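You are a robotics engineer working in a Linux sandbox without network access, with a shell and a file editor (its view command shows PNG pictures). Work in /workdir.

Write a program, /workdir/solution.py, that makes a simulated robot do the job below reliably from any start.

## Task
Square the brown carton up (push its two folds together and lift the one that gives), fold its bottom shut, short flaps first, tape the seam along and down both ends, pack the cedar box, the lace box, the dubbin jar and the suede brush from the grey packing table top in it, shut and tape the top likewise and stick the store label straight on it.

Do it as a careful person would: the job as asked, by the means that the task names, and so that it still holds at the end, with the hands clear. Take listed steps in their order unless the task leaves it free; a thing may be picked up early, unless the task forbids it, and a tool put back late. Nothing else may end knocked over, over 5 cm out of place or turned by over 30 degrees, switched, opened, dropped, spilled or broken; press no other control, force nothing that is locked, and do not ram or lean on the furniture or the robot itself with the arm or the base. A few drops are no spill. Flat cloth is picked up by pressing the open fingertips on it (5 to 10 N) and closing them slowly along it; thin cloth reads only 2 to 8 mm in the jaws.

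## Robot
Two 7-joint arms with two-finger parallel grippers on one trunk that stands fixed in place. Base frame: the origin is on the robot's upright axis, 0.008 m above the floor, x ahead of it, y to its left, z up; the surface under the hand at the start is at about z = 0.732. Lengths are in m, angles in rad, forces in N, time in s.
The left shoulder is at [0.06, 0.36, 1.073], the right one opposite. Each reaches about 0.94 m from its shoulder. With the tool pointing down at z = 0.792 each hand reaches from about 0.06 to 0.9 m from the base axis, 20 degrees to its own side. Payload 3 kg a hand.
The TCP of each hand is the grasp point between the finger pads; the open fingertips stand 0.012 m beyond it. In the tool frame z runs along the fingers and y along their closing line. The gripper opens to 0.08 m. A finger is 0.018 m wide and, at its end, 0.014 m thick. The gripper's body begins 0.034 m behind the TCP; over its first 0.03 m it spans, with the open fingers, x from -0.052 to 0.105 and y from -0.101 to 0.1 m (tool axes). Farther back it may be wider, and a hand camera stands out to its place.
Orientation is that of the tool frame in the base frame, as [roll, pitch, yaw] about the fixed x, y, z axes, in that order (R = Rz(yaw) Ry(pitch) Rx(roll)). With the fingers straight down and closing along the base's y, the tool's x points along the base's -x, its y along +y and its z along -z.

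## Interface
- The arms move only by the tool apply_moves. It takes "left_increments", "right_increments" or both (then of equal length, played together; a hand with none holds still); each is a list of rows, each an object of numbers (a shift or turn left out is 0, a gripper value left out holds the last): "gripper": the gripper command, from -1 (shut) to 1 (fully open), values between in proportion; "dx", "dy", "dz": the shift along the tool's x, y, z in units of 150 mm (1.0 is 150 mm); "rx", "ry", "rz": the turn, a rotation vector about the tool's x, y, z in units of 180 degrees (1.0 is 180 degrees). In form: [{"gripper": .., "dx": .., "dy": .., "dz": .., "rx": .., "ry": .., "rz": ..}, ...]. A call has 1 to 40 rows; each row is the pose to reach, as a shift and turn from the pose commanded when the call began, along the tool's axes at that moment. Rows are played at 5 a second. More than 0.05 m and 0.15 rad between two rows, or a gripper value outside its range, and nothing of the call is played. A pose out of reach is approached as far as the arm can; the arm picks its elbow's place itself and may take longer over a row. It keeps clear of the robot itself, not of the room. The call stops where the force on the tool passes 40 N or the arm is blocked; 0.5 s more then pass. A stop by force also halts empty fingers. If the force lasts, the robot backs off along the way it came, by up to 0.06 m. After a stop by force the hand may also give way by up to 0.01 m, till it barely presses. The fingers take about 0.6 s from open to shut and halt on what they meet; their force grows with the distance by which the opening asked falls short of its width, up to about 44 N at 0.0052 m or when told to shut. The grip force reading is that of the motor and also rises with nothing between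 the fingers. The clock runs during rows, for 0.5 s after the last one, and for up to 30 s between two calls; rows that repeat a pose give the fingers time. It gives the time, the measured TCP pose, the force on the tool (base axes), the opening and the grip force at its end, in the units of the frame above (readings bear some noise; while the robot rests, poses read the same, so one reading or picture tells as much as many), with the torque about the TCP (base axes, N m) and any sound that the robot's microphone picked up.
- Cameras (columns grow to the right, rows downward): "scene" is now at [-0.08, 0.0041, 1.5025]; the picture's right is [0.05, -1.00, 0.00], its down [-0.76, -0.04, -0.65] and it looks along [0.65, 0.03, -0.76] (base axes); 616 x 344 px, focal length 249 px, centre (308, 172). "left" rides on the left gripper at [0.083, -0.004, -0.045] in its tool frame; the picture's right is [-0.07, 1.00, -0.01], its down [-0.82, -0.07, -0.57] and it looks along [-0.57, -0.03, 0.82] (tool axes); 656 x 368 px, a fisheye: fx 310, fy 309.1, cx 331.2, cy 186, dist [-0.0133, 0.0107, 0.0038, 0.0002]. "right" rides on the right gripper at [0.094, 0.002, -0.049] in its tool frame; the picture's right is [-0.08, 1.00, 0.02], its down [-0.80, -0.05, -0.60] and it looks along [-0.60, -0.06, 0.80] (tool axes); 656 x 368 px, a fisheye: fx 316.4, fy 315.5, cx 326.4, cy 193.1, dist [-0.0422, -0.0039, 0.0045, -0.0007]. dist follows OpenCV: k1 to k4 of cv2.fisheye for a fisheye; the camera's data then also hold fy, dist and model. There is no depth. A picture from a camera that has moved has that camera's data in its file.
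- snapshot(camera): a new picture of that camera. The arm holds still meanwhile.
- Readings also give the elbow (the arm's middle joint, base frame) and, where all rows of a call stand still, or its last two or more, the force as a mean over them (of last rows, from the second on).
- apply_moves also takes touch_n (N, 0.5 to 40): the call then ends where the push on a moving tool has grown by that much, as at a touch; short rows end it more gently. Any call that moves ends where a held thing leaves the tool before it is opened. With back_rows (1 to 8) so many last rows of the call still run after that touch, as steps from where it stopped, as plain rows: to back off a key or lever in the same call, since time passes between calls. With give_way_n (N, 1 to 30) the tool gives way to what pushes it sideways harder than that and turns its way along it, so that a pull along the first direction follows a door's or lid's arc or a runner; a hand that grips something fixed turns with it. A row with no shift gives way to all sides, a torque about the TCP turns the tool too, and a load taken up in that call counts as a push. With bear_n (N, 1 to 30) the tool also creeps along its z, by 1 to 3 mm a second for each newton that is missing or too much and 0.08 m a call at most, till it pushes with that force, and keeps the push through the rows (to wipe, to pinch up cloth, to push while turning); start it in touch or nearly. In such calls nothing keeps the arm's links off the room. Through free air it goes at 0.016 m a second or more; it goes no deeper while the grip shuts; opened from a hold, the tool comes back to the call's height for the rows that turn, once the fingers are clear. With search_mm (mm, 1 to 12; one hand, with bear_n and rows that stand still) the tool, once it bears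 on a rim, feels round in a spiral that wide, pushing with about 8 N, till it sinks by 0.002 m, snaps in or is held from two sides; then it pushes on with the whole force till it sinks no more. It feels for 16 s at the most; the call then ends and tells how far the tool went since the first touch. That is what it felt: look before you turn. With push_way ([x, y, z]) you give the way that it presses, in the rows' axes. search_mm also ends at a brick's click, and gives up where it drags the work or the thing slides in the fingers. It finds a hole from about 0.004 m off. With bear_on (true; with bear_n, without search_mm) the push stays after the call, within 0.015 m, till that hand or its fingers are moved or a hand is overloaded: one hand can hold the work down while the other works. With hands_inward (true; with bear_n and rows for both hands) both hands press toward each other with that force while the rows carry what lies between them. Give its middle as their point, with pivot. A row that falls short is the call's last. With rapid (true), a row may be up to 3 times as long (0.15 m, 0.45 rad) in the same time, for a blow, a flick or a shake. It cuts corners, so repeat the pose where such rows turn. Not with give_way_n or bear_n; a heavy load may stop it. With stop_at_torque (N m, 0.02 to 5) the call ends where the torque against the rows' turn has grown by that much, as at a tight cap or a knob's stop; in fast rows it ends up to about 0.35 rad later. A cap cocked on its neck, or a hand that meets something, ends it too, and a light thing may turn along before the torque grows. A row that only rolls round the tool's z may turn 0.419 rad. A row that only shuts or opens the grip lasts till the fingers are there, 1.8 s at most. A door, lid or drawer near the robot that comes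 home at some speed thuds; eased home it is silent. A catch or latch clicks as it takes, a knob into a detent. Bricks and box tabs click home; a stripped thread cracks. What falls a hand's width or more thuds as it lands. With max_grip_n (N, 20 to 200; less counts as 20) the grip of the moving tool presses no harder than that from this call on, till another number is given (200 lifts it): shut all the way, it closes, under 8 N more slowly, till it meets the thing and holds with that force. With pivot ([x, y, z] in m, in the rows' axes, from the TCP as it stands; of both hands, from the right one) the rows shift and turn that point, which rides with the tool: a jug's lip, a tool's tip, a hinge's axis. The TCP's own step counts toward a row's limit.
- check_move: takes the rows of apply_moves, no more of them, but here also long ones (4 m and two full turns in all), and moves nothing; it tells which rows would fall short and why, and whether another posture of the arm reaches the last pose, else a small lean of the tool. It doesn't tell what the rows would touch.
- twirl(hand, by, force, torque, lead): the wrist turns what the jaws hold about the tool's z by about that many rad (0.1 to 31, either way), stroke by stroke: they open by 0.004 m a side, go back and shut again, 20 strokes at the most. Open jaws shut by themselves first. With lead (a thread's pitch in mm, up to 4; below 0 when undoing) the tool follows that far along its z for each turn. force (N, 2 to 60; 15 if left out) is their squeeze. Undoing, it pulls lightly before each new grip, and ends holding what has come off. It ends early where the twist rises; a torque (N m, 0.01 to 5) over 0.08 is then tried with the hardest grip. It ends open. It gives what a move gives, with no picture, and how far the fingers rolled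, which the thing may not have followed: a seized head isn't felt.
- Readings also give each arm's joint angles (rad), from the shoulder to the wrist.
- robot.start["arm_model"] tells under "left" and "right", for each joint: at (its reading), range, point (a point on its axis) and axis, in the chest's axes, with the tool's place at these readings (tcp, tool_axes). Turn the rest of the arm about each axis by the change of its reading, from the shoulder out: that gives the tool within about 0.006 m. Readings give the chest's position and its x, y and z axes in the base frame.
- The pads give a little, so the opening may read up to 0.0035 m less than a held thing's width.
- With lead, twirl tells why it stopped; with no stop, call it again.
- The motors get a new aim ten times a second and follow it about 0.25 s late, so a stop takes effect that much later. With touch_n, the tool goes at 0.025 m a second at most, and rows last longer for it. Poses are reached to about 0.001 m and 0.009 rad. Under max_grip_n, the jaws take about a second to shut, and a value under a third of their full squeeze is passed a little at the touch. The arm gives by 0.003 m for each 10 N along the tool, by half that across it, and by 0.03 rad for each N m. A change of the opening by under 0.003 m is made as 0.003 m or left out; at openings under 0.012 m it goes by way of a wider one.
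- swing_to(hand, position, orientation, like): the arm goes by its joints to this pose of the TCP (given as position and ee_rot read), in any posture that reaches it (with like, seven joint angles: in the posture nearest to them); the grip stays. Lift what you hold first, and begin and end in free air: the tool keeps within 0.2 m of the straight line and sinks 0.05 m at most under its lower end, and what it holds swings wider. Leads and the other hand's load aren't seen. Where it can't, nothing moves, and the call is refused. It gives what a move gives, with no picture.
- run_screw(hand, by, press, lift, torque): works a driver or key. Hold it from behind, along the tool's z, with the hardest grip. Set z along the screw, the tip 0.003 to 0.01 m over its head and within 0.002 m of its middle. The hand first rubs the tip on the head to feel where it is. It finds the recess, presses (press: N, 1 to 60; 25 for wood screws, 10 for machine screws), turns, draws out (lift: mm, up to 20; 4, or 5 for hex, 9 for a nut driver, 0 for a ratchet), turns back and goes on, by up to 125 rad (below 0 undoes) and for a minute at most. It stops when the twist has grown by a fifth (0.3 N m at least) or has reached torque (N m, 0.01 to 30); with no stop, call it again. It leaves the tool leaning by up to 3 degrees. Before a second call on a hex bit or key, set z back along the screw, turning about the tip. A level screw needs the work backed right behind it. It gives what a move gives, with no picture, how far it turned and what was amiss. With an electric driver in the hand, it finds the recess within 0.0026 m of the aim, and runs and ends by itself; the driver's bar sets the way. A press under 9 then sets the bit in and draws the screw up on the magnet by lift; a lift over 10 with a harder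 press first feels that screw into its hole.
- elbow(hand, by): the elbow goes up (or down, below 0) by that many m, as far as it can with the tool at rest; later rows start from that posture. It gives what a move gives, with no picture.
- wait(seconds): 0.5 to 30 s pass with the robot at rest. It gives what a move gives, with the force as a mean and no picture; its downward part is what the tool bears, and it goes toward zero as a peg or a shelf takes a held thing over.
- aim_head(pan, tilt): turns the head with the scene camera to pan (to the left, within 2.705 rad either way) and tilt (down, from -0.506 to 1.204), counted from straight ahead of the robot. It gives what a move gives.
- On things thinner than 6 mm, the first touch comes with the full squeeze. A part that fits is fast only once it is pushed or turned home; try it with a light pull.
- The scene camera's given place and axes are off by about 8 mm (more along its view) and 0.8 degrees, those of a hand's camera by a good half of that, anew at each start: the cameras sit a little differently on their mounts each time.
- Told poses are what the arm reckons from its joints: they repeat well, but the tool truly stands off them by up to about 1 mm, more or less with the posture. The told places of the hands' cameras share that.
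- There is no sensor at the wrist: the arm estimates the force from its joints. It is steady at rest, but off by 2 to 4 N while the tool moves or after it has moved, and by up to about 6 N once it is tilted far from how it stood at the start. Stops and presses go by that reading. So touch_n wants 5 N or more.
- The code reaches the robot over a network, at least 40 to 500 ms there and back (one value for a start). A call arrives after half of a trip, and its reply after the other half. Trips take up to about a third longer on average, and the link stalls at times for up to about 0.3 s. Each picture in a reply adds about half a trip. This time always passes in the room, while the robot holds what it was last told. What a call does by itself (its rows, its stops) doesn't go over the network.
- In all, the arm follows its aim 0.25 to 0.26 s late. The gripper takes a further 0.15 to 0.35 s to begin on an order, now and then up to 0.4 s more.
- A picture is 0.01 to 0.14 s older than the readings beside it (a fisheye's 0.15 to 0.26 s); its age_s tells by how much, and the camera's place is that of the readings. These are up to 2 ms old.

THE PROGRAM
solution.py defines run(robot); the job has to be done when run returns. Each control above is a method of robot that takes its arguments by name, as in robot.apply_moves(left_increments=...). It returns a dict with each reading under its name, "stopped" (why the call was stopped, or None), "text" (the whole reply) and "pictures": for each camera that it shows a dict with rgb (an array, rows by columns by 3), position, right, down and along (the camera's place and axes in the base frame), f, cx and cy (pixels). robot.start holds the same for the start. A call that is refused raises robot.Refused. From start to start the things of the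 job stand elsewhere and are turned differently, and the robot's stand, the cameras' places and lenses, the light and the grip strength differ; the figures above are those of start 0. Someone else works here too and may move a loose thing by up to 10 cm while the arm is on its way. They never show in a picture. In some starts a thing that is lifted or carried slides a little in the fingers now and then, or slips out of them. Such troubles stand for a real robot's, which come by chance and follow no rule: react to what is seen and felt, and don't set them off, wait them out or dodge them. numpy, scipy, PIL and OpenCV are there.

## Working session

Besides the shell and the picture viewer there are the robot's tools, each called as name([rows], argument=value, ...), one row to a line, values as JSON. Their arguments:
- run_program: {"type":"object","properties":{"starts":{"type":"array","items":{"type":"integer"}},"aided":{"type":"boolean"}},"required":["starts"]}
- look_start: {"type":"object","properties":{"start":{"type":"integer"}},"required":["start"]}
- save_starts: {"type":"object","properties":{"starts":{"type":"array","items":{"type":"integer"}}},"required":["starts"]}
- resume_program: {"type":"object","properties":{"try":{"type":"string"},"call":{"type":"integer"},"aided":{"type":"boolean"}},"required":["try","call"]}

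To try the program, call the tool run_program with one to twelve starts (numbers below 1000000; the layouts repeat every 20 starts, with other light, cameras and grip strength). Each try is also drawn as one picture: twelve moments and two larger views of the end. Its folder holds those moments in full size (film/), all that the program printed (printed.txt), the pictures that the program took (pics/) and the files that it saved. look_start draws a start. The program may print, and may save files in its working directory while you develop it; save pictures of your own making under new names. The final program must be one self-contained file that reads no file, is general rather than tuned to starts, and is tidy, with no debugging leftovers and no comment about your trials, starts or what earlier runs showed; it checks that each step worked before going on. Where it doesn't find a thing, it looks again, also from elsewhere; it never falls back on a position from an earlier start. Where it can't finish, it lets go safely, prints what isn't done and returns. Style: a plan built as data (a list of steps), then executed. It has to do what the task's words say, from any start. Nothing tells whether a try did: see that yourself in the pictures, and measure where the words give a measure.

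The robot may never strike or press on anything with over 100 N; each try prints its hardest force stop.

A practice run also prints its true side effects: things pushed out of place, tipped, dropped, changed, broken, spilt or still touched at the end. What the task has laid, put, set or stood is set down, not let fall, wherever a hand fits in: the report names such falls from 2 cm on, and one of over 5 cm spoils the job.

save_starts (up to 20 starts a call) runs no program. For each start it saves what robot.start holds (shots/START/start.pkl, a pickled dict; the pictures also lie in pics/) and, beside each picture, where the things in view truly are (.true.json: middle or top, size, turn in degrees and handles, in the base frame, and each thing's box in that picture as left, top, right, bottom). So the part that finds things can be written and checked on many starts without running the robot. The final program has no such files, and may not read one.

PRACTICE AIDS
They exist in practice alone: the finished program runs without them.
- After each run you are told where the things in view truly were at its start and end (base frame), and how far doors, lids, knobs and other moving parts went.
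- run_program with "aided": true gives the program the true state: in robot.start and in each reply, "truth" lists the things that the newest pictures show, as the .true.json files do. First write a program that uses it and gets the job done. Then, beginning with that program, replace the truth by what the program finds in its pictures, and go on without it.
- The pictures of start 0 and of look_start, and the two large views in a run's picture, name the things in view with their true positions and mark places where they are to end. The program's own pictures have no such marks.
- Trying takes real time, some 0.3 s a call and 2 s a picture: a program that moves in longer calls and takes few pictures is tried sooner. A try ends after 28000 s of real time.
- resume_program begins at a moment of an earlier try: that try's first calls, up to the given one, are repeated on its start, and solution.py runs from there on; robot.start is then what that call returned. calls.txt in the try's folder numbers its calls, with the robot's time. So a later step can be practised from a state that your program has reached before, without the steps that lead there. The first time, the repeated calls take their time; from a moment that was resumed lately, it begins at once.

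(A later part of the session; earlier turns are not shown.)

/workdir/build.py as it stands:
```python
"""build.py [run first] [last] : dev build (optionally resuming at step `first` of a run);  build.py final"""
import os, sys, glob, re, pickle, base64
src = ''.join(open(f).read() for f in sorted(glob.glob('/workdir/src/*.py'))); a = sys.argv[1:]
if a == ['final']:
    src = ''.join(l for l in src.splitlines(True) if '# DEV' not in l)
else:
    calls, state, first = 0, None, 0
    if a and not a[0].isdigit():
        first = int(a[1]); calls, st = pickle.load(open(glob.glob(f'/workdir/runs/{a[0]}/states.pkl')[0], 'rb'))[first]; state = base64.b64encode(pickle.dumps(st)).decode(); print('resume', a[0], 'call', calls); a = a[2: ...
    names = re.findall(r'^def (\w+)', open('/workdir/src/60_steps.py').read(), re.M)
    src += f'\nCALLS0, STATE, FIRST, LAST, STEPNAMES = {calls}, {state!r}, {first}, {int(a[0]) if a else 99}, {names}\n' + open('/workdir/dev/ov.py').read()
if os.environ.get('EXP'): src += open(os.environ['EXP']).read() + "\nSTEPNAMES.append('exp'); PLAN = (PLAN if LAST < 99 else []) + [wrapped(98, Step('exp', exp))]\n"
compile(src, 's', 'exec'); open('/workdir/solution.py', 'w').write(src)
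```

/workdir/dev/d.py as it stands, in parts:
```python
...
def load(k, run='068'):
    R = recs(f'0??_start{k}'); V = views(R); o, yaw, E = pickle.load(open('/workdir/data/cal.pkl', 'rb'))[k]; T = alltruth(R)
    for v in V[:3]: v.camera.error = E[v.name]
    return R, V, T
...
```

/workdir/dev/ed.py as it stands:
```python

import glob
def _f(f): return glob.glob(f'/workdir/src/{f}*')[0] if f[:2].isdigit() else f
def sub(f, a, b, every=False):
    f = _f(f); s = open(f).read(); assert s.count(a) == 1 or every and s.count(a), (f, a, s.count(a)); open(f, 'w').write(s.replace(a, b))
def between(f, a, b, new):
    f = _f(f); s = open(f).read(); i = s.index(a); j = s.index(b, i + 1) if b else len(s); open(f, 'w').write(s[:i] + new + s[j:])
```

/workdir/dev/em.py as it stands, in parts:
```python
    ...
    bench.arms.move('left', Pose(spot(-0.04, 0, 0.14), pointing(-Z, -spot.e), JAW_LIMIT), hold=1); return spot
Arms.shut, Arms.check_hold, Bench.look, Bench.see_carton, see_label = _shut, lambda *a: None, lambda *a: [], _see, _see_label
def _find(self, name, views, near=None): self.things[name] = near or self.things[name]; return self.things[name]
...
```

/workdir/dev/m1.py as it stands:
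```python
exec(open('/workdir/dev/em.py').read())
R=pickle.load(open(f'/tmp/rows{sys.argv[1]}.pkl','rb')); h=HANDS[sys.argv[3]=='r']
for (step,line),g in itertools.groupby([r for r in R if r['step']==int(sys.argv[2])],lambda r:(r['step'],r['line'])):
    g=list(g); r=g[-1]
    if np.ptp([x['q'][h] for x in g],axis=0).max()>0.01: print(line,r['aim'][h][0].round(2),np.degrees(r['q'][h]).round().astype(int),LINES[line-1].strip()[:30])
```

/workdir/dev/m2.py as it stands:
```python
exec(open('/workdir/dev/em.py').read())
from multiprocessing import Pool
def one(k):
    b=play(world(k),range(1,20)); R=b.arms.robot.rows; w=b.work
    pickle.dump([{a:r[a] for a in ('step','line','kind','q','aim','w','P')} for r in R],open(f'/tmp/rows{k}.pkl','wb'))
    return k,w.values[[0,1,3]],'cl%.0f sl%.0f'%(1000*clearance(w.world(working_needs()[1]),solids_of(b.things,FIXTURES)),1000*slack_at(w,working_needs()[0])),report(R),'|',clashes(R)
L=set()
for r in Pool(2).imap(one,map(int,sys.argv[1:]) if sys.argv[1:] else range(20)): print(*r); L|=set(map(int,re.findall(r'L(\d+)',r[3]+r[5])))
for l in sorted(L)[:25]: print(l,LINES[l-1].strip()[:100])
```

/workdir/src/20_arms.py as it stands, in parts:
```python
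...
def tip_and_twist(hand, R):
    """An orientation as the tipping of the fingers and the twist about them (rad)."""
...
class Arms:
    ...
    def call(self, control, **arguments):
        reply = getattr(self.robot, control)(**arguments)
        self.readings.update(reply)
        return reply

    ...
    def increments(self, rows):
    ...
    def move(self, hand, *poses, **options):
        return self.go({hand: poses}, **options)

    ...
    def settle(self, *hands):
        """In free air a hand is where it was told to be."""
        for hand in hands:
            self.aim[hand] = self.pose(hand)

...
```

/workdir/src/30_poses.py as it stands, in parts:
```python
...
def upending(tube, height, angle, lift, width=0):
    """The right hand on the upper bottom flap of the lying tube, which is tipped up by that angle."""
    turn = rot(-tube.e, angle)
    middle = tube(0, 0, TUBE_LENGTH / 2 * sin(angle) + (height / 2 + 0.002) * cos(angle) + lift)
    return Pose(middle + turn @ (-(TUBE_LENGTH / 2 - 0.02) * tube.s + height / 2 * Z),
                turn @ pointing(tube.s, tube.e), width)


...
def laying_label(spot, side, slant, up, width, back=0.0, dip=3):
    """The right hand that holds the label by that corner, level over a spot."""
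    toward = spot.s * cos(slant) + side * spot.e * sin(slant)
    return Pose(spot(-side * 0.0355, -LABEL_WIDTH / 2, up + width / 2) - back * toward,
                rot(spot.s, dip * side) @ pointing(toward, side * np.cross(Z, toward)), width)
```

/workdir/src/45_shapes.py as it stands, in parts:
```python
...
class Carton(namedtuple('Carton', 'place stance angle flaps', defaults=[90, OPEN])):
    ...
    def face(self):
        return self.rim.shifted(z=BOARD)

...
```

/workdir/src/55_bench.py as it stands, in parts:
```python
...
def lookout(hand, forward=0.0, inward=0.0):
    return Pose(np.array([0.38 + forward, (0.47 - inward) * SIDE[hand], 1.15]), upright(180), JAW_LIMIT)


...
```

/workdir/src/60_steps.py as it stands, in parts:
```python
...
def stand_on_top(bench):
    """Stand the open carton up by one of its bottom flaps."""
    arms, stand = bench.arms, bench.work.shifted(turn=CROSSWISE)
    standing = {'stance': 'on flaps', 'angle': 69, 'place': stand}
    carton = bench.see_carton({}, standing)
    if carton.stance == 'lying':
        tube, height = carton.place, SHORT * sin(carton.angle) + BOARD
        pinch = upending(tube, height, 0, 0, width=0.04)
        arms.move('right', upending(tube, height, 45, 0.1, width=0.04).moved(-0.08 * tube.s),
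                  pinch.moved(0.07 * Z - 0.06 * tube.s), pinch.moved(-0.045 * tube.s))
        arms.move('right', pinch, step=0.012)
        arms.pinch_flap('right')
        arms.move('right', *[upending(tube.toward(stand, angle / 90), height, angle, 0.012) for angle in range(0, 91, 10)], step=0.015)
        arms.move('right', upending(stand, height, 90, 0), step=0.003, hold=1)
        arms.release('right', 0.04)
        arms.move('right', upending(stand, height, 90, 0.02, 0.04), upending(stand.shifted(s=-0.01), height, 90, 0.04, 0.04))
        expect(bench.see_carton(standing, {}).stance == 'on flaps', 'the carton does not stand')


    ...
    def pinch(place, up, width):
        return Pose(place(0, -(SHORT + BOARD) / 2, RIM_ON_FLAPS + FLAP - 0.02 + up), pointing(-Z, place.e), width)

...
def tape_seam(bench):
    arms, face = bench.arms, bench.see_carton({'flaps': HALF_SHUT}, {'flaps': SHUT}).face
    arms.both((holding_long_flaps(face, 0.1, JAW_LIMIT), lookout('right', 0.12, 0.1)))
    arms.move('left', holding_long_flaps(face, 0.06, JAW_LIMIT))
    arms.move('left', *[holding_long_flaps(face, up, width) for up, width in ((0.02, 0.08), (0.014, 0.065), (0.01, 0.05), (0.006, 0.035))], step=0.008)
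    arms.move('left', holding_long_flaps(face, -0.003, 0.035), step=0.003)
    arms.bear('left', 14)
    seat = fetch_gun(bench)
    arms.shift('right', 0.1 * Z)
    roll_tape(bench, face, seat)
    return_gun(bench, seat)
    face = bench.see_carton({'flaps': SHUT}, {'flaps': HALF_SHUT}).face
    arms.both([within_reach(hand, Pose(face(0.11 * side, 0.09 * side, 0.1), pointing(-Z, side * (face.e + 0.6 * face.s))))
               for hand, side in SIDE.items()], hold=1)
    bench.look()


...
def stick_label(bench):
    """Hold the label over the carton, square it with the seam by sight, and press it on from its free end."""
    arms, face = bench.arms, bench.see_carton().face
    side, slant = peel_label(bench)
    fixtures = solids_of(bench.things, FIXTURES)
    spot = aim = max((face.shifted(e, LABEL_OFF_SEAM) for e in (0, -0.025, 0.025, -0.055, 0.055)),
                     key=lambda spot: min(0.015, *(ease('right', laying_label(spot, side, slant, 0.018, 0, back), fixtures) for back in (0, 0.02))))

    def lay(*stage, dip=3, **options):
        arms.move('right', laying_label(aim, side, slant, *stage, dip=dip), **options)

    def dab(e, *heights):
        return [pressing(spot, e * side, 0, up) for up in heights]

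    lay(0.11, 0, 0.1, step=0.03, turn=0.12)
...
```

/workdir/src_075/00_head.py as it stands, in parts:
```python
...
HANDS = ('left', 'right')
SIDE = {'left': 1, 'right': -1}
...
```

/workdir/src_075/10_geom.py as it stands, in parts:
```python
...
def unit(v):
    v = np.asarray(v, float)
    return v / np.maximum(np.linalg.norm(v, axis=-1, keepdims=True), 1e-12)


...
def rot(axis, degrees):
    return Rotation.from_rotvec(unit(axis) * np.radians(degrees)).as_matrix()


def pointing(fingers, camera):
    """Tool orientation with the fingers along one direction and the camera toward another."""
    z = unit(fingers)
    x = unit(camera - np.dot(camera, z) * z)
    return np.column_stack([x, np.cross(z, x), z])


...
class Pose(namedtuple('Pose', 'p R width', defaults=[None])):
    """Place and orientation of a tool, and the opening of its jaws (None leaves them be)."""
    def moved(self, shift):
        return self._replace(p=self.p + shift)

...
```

```bash
cd /workdir && cat > /tmp/e.py <<'E'
exec(open('/workdir/dev/ed.py').read())
sub('60', "Pose(face(0.11 * side, 0.09 * side, 0.1), pointing(-Z, side * (face.e + 0.6 * face.s)))", "Pose(face(0.135 * side, 0.06 * side, 0.08), pointing(-Z, side * (face.e + 0.25 * face.s)))")
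sub('60', "laying_label(spot, side, slant, 0.018, 0, back), fixtures) for back in (0, 0.02))))", "laying_label(spot, side, slant, 0.018, 0, 0.01, dip), fixtures) for dip in (3, -8))))")
E
python3 /tmp/e.py; OMP_NUM_THREADS=1 python3 dev/m2.py 0 2 4 12 17 18 >/dev/null; cat > dev/h1.py <<'E'
"""make dev/x6.py: check_move harness from the emulator's rows"""
exec(open('/workdir/dev/em.py').read())
import base64
def vec(r): return np.concatenate([np.r_[r['aim'][h][0], 0.15*tip_and_twist(h, r['aim'][h][1])] for h in HANDS])
def thin(R):
    V=np.array([vec(r) for r in R]); keep=[0,len(R)-1]
    while len(keep)<41:
        best=(0,None)
        for a,b in zip(keep,keep[1:]):
            if b-a<2: continue
            d=V[b]-V[a]; t=np.clip((V[a:b]-V[a])@d/(d@d+1e-12),0,1); e=np.linalg.norm(V[a:b]-V[a]-t[:,None]*d,axis=1)
            if max(np.abs(d[3:6]).sum(),np.abs(d[9:]).sum())>0.15*1.3: e=e+0.3*np.minimum(t,1-t)
            if e.max()>best[0]: best=(e.max(),a+int(e.argmax()))
        if best[0]<0.002: break
        keep=sorted(keep+[best[1]])
    return [R[i] for i in keep],best[0]
segs=[]; steps=eval(sys.argv[1])
for k in sys.argv[2:]:
    R=pickle.load(open(f'/tmp/rows{k}.pkl','rb'))
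    for step in steps:
        g=[r for r in R if r['step']==step]
        if not g: continue
        i=next(i for i,r in enumerate(g+[dict(line=0)]) if r['line']!=g[0]['line'])-1 if 'see_carton' in LINES[g[0]['line']-1] else 0
        if i>=len(g)-2: continue
        g,e=thin(g[i:]); segs.append((k,step,[(r['line'],{h:(r['aim'][h][0].tolist(),r['aim'][h][1].tolist(),r['q'][h].tolist()) for h in HANDS}) for r in g]))
open('/workdir/dev/x6.py','w').write(f'''
SEGS = pickle.loads(base64.b64decode({base64.b64encode(pickle.dumps(segs))!r}))
def exp(bench):
    arms = bench.arms
    for k, step, rows in SEGS:
        try:
            for h in sorted(HANDS, key=lambda h: -SIDE[h] * (rows[0][1][h][0][1] - arms.aim[h].p[1])):
                p, R, q = rows[0][1][h]
                if np.abs(np.subtract(q, arms.readings[h + '_joint angles'])).max() > 0.12: arms.call('swing_to', hand=h, position=p, orientation=Rotation.from_matrix(R).as_euler('xyz').tolist(), like=q); arms.settle(h)
            o = arms.call('check_move', **arms.increments({{h: [Pose(np.array(r[h][0]), np.array(r[h][1])) for _, r in rows[1:]] for h in HANDS}}))
            t = o['text']
            if 'every row' not in t: print(k, step, [rows[int(n)][0] for n in re.findall(r'rows? (\\d+)', t)[:2]], t[:230].replace('(1 is at the shoulder)', ''))
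        except arms.robot.Refused as x: print(k, step, 'refused', str(x)[:150])
''')
print(len(segs))
E
python3 dev/h1.py 'range(2,20)' 0 2 4 12 17 18 && EXP=dev/x6.py python3 build.py
```

```text
108
```

run_program(starts=[10], aided=true)

```text
start 10: the program ran to its end; ended at 222 s after 220 calls; force stops 0; side effects: none; picture: runs/081_start10/film.png
truly, at the start (base frame, m): brown carton middle [0.682, -0.005, 0.743], turned -80.0 degrees; cedar box middle [0.776, 0.306, 0.759], turned 116.0 degrees; brown carton inside top [0.638, -0.013, 0.819], turned -80.0 degrees; lace box middle [0.758, 0.187, 0.754], turned 65.0 degrees; dubbin jar middle [0.613, 0.173, 0.763], turned 160.0 degrees; suede brush middle [0.601, 0.36, 0.757], turned -104.0 degrees; store label middle [0.571, -0.542, 0.816], turned -97.0 degrees; brown carton left bottom flap middle [0.592, 0.015, 0.749], turned to 0.0 degrees (shut 90.0, open 0.0); brown carton back bottom flap middle [0.621, -0.168, 0.752], turned to 0.0 degrees (shut 90.0, open 0.0); brown carton left wall middle [0.675, 0.03, 0.749], turned to 2.0 degrees (shut 90.0, open 0.0); brown carton front bottom flap middle [0.594, -0.021, 0.743], turned to 0.0 degrees (shut 90.0, open 0.0); brown carton back wall middle [0.708, -0.152, 0.752], turned to 178.0 degrees (shut 90.0, open 0.0); brown carton left top flap middle [0.759, 0.045, 0.749], turned to 0.0 degrees (shut 90.0, open 0.0); red tape gun middle [0.681, -0.378, 0.77], turned -14.0 degrees; brown carton front top flap middle [0.769, 0.011, 0.743], turned to 0.0 degrees (shut 90.0, open 0.0)
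truly, at the end (base frame, m): brown carton middle [0.682, -0.005, 0.743], turned -80.0 degrees; cedar box middle [0.776, 0.306, 0.759], turned 116.0 degrees; brown carton inside top [0.638, -0.013, 0.819], turned -80.0 degrees; lace box middle [0.758, 0.187, 0.754], turned 65.0 degrees; dubbin jar middle [0.613, 0.173, 0.763], turned 160.0 degrees; suede brush middle [0.601, 0.36, 0.757], turned -104.0 degrees; store label middle [0.571, -0.542, 0.816], turned -97.0 degrees; brown carton left bottom flap middle [0.592, 0.015, 0.749], turned to 0.0 degrees (shut 90.0, open 0.0); brown carton front bottom flap middle [0.594, -0.021, 0.743], turned to 0.0 degrees (shut 90.0, open 0.0); brown carton left wall middle [0.675, 0.03, 0.749], turned to 2.0 degrees (shut 90.0, open 0.0); brown carton left top flap middle [0.759, 0.045, 0.749], turned to 0.0 degrees (shut 90.0, open 0.0); label feeder middle [0.609, -0.547, 0.778], turned -97.0 degrees
truly, parts that move: brown carton left bottom flap turns from 90 (shut) to 0 (open) degrees: 0 at the start, 0 to 0 on the way, 0 at the end; brown carton back bottom flap turns from 90 (shut) to 0 (open) degrees: 0 at the start, 0 to 0 on the way, 0 at the end; brown carton left wall turns from 90 (shut) to 0 (open) degrees: 2 at the start, 2 to 2 on the way, 2 at the end; brown carton front bottom flap turns from 90 (shut) to 0 (open) degrees: 0 at the start, 0 to 0 on the way, 0 at the end; brown carton back wall turns from 90 (shut) to 0 (open) degrees: 178 at the start, 178 to 178 on the way, 178 at the end; brown carton left top flap turns from 90 (shut) to 0 (open) degrees: 0 at the start, 0 to 0 on the way, 0 at the end; brown carton front top flap turns from 90 (shut) to 0 (open) degrees: 0 at the start, 0 to 0 on the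 way, 0 at the end; brown carton back top flap turns from 90 (shut) to 0 (open) degrees: 0 at the start, 0 to 0 on the way, 0 at the end
0 9 [1620, 1620] left hand would fall short: row 30, 31, 32, 33, 34, 35, 36, 37, 38, 39, 40 (row 30: joint 5, 6 at its end ; short by 0.002 m and 0.384 rad; another posture of the arm reaches the last pose)
2 8 refused row 39 goes too far
2 9 [1620, 1620] left hand would fall short: row 30, 31, 32, 33, 34, 35, 36, 37, 38, 39, 40 (row 30: joint 5, 6 at its end ; short by 0.002 m and 0.279 rad; another posture of the arm reaches the last pose)
2 17 refused row 39 goes too far
4 9 [1620, 1620] left hand would fall short: row 30, 31, 32, 33, 34, 35, 36, 37, 38, 39, 40 (row 30: joint 5, 6 at its end ; short by 0.002 m and 0.349 rad; another posture of the arm reaches the last pose)
12 8 refused row 39 goes too far
12 9 [1620, 1620] left hand would fall short: row 30, 31, 32, 33, 34, 35, 36, 37, 38, 39, 40 (row 30: joint 5, 6 at its end ; short by 0.003 m and 0.541 rad; another posture of the arm reaches the last pose)
12 17 refused row 39 goes too far
17 9 [1620, 1620] left hand would fall short: row 30, 31, 32, 33, 34, 35, 36, 37, 38, 39, 40 (row 30: joint 5, 6 at its end ; short by 0.002 m and 0.279 rad; another posture of the arm reaches the last pose)
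18 4 [1451, 1451] right hand would fall short: row 2, 3, 4, 5, 6 (row 2: the arm would meet the other arm; short by 0.081 m and 0.384 rad; another posture of the arm reaches the last pose)
18 9 [1620, 1620] left hand would fall short: row 30, 31, 32, 33, 34, 35, 36, 37, 38, 39 (row 30: joint 5, 6 at its end ; short by 0.003 m and 0.716 rad; another posture of the arm reaches the last pose)
right hand would fall 
The carton is packed, taped and labelled.
```

```bash
cd /workdir; python3 dev/m1.py 18 4 r; python3 dev/m1.py 18 3 l | tail -1; python3 - <<'E'
import pickle,numpy as np
R=[r for r in pickle.load(open('/tmp/rows0.pkl','rb')) if r['step']==9]
for r in R[::9]: print(r['line'],*[(str(r['aim'][h][0].round(2))+str(np.degrees(r['q'][h]).round().astype(int))) for h in ('left','right')])
E
```

```text
1451 [0.37 0.2  0.87] [  73   43    7  109 -103   88   62] arms.move('right', upending(tu
1453 [0.41 0.2  0.87] [  70   44    5  107 -106   85   61] arms.move('right', pinch, step
1455 [0.59 0.2  0.98] [ 32  51  25  58 -20  75 -36] arms.move('right', *[upending(
1456 [0.59 0.2  0.97] [ 32  52  25  59 -20  73 -35] arms.move('right', upending(st
1458 [0.58 0.2  1.01] [ 32  49  26  59 -20  76 -35] arms.move('right', upending(st
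1459 [ 0.52 -0.03  1.06] [ 34   1   0 120  10  54 -62] expect(bench.see_carton(standi
1438 [0.52 0.43 1.06] [ -13  -12    1  134   11   61 -108] carton = bench.see_carton({'an
1610 [0.67 0.17 1.  ][   2   20   16  104   -6   57 -136] [0.43 0.01 1.  ][ 30   1  14 130   1  49  21]
1610 [0.56 0.31 1.06][  -6   -7    9  129   12   58 -100] [ 0.54 -0.13  1.06][ 22  -3   2 126  10  54 -65]
1614 [0.51 0.24 1.02][  -3   -5   -2  142   69   71 -134] [ 0.52 -0.07  1.02][  22    2   -3  134   80   60 -129]
1618 [0.49 0.19 0.89][  -1   19    0  140   87   77 -159] [ 0.51 -0.01  0.89][  22   25   -1  130  101   71 -154]
1620 [0.51 0.17 0.93][   0   15    0  139   86   79 -143] [0.52 0.   0.93][  22   22   -1  127   99   72 -139]
1620 [0.55 0.18 0.97][  -2   19    0  129   84   88 -104] [0.56 0.   0.97][  19   26   -1  118   96   80 -100]
1620 [0.59 0.18 0.95][ -3  28   0 122  88  90 -76] [0.6  0.01 0.95][ 17  34   0 110  99  83 -72]
1621 [0.61 0.18 0.9 ][ -3  35   0 117  90  90 -63] [0.62 0.01 0.9 ][ 16  41   1 106 101  82 -58]
1617 [0.59 0.2  0.9 ][ -4  34  -1 121  88  91 -65] [ 0.6  -0.01  0.9 ][ 15  39   0 111 101  84 -61]
1618 [0.55 0.17 0.9 ][ -3  30   0 129  90  90 -69] [0.56 0.01 0.9 ][ 17  35   2 118 103  82 -65]
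1620 [0.57 0.18 0.93][ -3  25   0 130  93  87 -41] [0.58 0.01 0.93][ 16  31   3 119 105  78 -38]
1620 [0.59 0.18 0.92][ -1  26   0 127  93  81 -10] [0.59 0.01 0.92][ 16  33   3 115 104  72  -6]
1620 [0.6  0.18 0.84][  1  37  -1 119  88  77  25] [0.6  0.01 0.84][ 17  43   2 107  97  69  31]
1623 [0.6  0.18 0.82][  0  39  -1 118  87  78  24] [0.6  0.   0.82][ 17  45   2 106  97  70  30]
1626 [0.59 0.25 0.97][ -4  19  -6 124  78  85  36] [ 0.61 -0.07  0.97][ 13  24  -2 117  89  75  40]
1627 [0.58 0.28 1.02][ -2   7  -7 127  65  74   3] [ 0.59 -0.09  1.02][ 16  12  -3 121  73  64   9]
1627 [0.57 0.29 1.03][  0  -1  -5 129  47  64 -36] [ 0.58 -0.11  1.03][ 19   4  -3 124  53  54 -24]
1627 [0.56 0.31 1.05][  2  -7  -3 131  26  58 -71] [ 0.56 -0.13  1.05][ 21  -1  -1 125  28  52 -54]
```

```bash
cd /workdir && cat > /tmp/e.py <<'E'
exec(open('/workdir/dev/ed.py').read())
sub('60', '''        arms.move('right', upending(tube, height, 45, 0.1, width=0.04).moved(-0.08 * tube.s),
                  pinch.moved(0.07 * Z - 0.06 * tube.s), pinch.moved(-0.045 * tube.s))
''', '''        arms.move('left', lookout('left', 0.1, -0.15))
        arms.move('right', Pose(pinch.p + 0.09 * Z - 0.05 * tube.s, rot(-tube.e, 35) @ pinch.R, 0.04), pinch.moved(-0.042 * tube.s))
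''')
f='/workdir/dev/h1.py'
sub(f, '''o = arms.call('check_move', **arms.increments({{h: [Pose(np.array(r[h][0]), np.array(r[h][1])) for _, r in rows[1:]] for h in HANDS}}))''',
'''inc = arms.increments({{h: [Pose(np.array(r[h][0]), np.array(r[h][1])) for _, r in rows[1:]] for h in HANDS}})
            for L in inc.values():
                last = np.zeros(3)
                for r in L:
                    v = np.array([r['rx'], r['ry'], r['rz']]); last = min((v, v - 2 * unit(v)), key=lambda w: np.linalg.norm(w - last)); r.update(zip(('rx', 'ry', 'rz'), map(float, last)))
            for n in (40, 37, 33):
                try: o = arms.call('check_move', **{{a: L[:n] for a, L in inc.items()}}); break
                except arms.robot.Refused: pass''')
E
python3 /tmp/e.py; OMP_NUM_THREADS=1 python3 dev/m2.py 3 2 12 17 18 19 | head -6; python3 dev/h1.py '(4,8,9,17)' 2 3 12 17 18 19 && EXP=dev/x6.py python3 build.py
```

```text
3 [0.51 0.19 3.  ] cl28 sl28 s13L1642l:J4=7 | s8L1538r:label=2 s17L1538r:label=2
2 [0.5 0.1 3. ] cl28 sl31 s8L1329r:J4=4 s17L1329r:J4=4 | 
12 [0.6 0.1 3. ] cl74 sl22  | 
17 [0.49 0.11 3.  ] cl29 sl38 s1L1363l:J4=6 s11L1642l:J4=5 s13L1642l:J4=7 | s14L1330l:suede=-7
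18 [0.52 0.2  0.  ] cl10 sl19  | 
19 [0.5  0.09 3.  ] cl94 sl25 s4L1453r:J2=3 | 
24
```

run_program(starts=[10], aided=true)

```text
start 10: the program ran to its end; ended at 37 s after 51 calls; force stops 0; side effects: none; picture: runs/082_start10/film.png
truly, at the start (base frame, m): brown carton middle [0.682, -0.005, 0.743], turned -80.0 degrees; cedar box middle [0.776, 0.306, 0.759], turned 116.0 degrees; brown carton inside top [0.638, -0.013, 0.819], turned -80.0 degrees; lace box middle [0.758, 0.187, 0.754], turned 65.0 degrees; dubbin jar middle [0.613, 0.173, 0.763], turned 160.0 degrees; suede brush middle [0.601, 0.36, 0.757], turned -104.0 degrees; store label middle [0.571, -0.542, 0.816], turned -97.0 degrees; brown carton left bottom flap middle [0.592, 0.015, 0.749], turned to 0.0 degrees (shut 90.0, open 0.0); brown carton back bottom flap middle [0.621, -0.168, 0.752], turned to 0.0 degrees (shut 90.0, open 0.0); brown carton left wall middle [0.675, 0.03, 0.749], turned to 2.0 degrees (shut 90.0, open 0.0); brown carton front bottom flap middle [0.594, -0.021, 0.743], turned to 0.0 degrees (shut 90.0, open 0.0); brown carton back wall middle [0.708, -0.152, 0.752], turned to 178.0 degrees (shut 90.0, open 0.0); brown carton left top flap middle [0.759, 0.045, 0.749], turned to 0.0 degrees (shut 90.0, open 0.0); red tape gun middle [0.681, -0.378, 0.77], turned -14.0 degrees; brown carton front top flap middle [0.769, 0.011, 0.743], turned to 0.0 degrees (shut 90.0, open 0.0)
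truly, at the end (base frame, m): brown carton middle [0.682, -0.005, 0.743], turned -80.0 degrees; cedar box middle [0.776, 0.306, 0.759], turned 116.0 degrees; brown carton inside top [0.638, -0.013, 0.819], turned -80.0 degrees; lace box middle [0.758, 0.187, 0.754], turned 65.0 degrees; dubbin jar middle [0.613, 0.173, 0.763], turned 160.0 degrees; suede brush middle [0.601, 0.36, 0.757], turned -104.0 degrees; store label middle [0.571, -0.542, 0.816], turned -97.0 degrees; brown carton back bottom flap middle [0.621, -0.168, 0.752], turned to 0.0 degrees (shut 90.0, open 0.0); brown carton front bottom flap middle [0.594, -0.021, 0.743], turned to 0.0 degrees (shut 90.0, open 0.0); brown carton left bottom flap middle [0.592, 0.015, 0.749], turned to 0.0 degrees (shut 90.0, open 0.0); brown carton back wall middle [0.708, -0.152, 0.752], turned to 178.0 degrees (shut 90.0, open 0.0); brown carton left wall middle [0.675, 0.03, 0.749], turned to 2.0 degrees (shut 90.0, open 0.0); brown carton back top flap middle [0.796, -0.136, 0.752], turned to 0.0 degrees (shut 90.0, open 0.0); red tape gun middle [0.681, -0.378, 0.77], turned -14.0 degrees; brown carton front top flap middle [0.769, 0.011, 0.743], turned to 0.0 degrees (shut 90.0, open 0.0); brown carton left top flap middle [0.759, 0.045, 0.749], turned to 0.0 degrees (shut 90.0, open 0.0)
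truly, parts that move: brown carton left bottom flap turns from 90 (shut) to 0 (open) degrees: 0 at the start, 0 to 0 on the way, 0 at the end; brown carton back bottom flap turns from 90 (shut) to 0 (open) degrees: 0 at the start, 0 to 0 on the way, 0 at the end; brown carton left wall turns from 90 (shut) to 0 (open) degrees: 2 at the start, 2 to 2 on the way, 2 at the end; brown carton front bottom flap turns from 90 (shut) to 0 (open) degrees: 0 at the start, 0 to 0 on the way, 0 at the end; brown carton back wall turns from 90 (shut) to 0 (open) degrees: 178 at the start, 178 to 178 on the way, 178 at the end; brown carton left top flap turns from 90 (shut) to 0 (open) degrees: 0 at the start, 0 to 0 on the way, 0 at the end; brown carton front top flap turns from 90 (shut) to 0 (open) degrees: 0 at the start, 0 to 0 on the way, 0 at the end; brown carton back top flap turns from 90 (shut) to 0 (open) degrees: 0 at the start, 0 to 0 on the way, 0 at the end
18 4 [1452, 1452] right hand would fall short: row 4, 5, 6, 7, 8, 9 (row 4: the arm would meet the other arm; short by 0.003 m and 0.017 rad; another posture of the arm reaches the last pose)
The carton is packed, taped and labelled.
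```

```bash
cd /workdir && ls && wc -l src/*
```

```text
build.py
data
dev
pics
runs
shots
solution.py
src
src_075
start0
   68 src/00_head.py
  177 src/10_geom.py
  149 src/20_arms.py
  194 src/30_poses.py
  196 src/40_camera.py
  164 src/45_shapes.py
  216 src/50_layout.py
  110 src/55_bench.py
  460 src/60_steps.py
   59 src/70_plan.py
 1793 total
```

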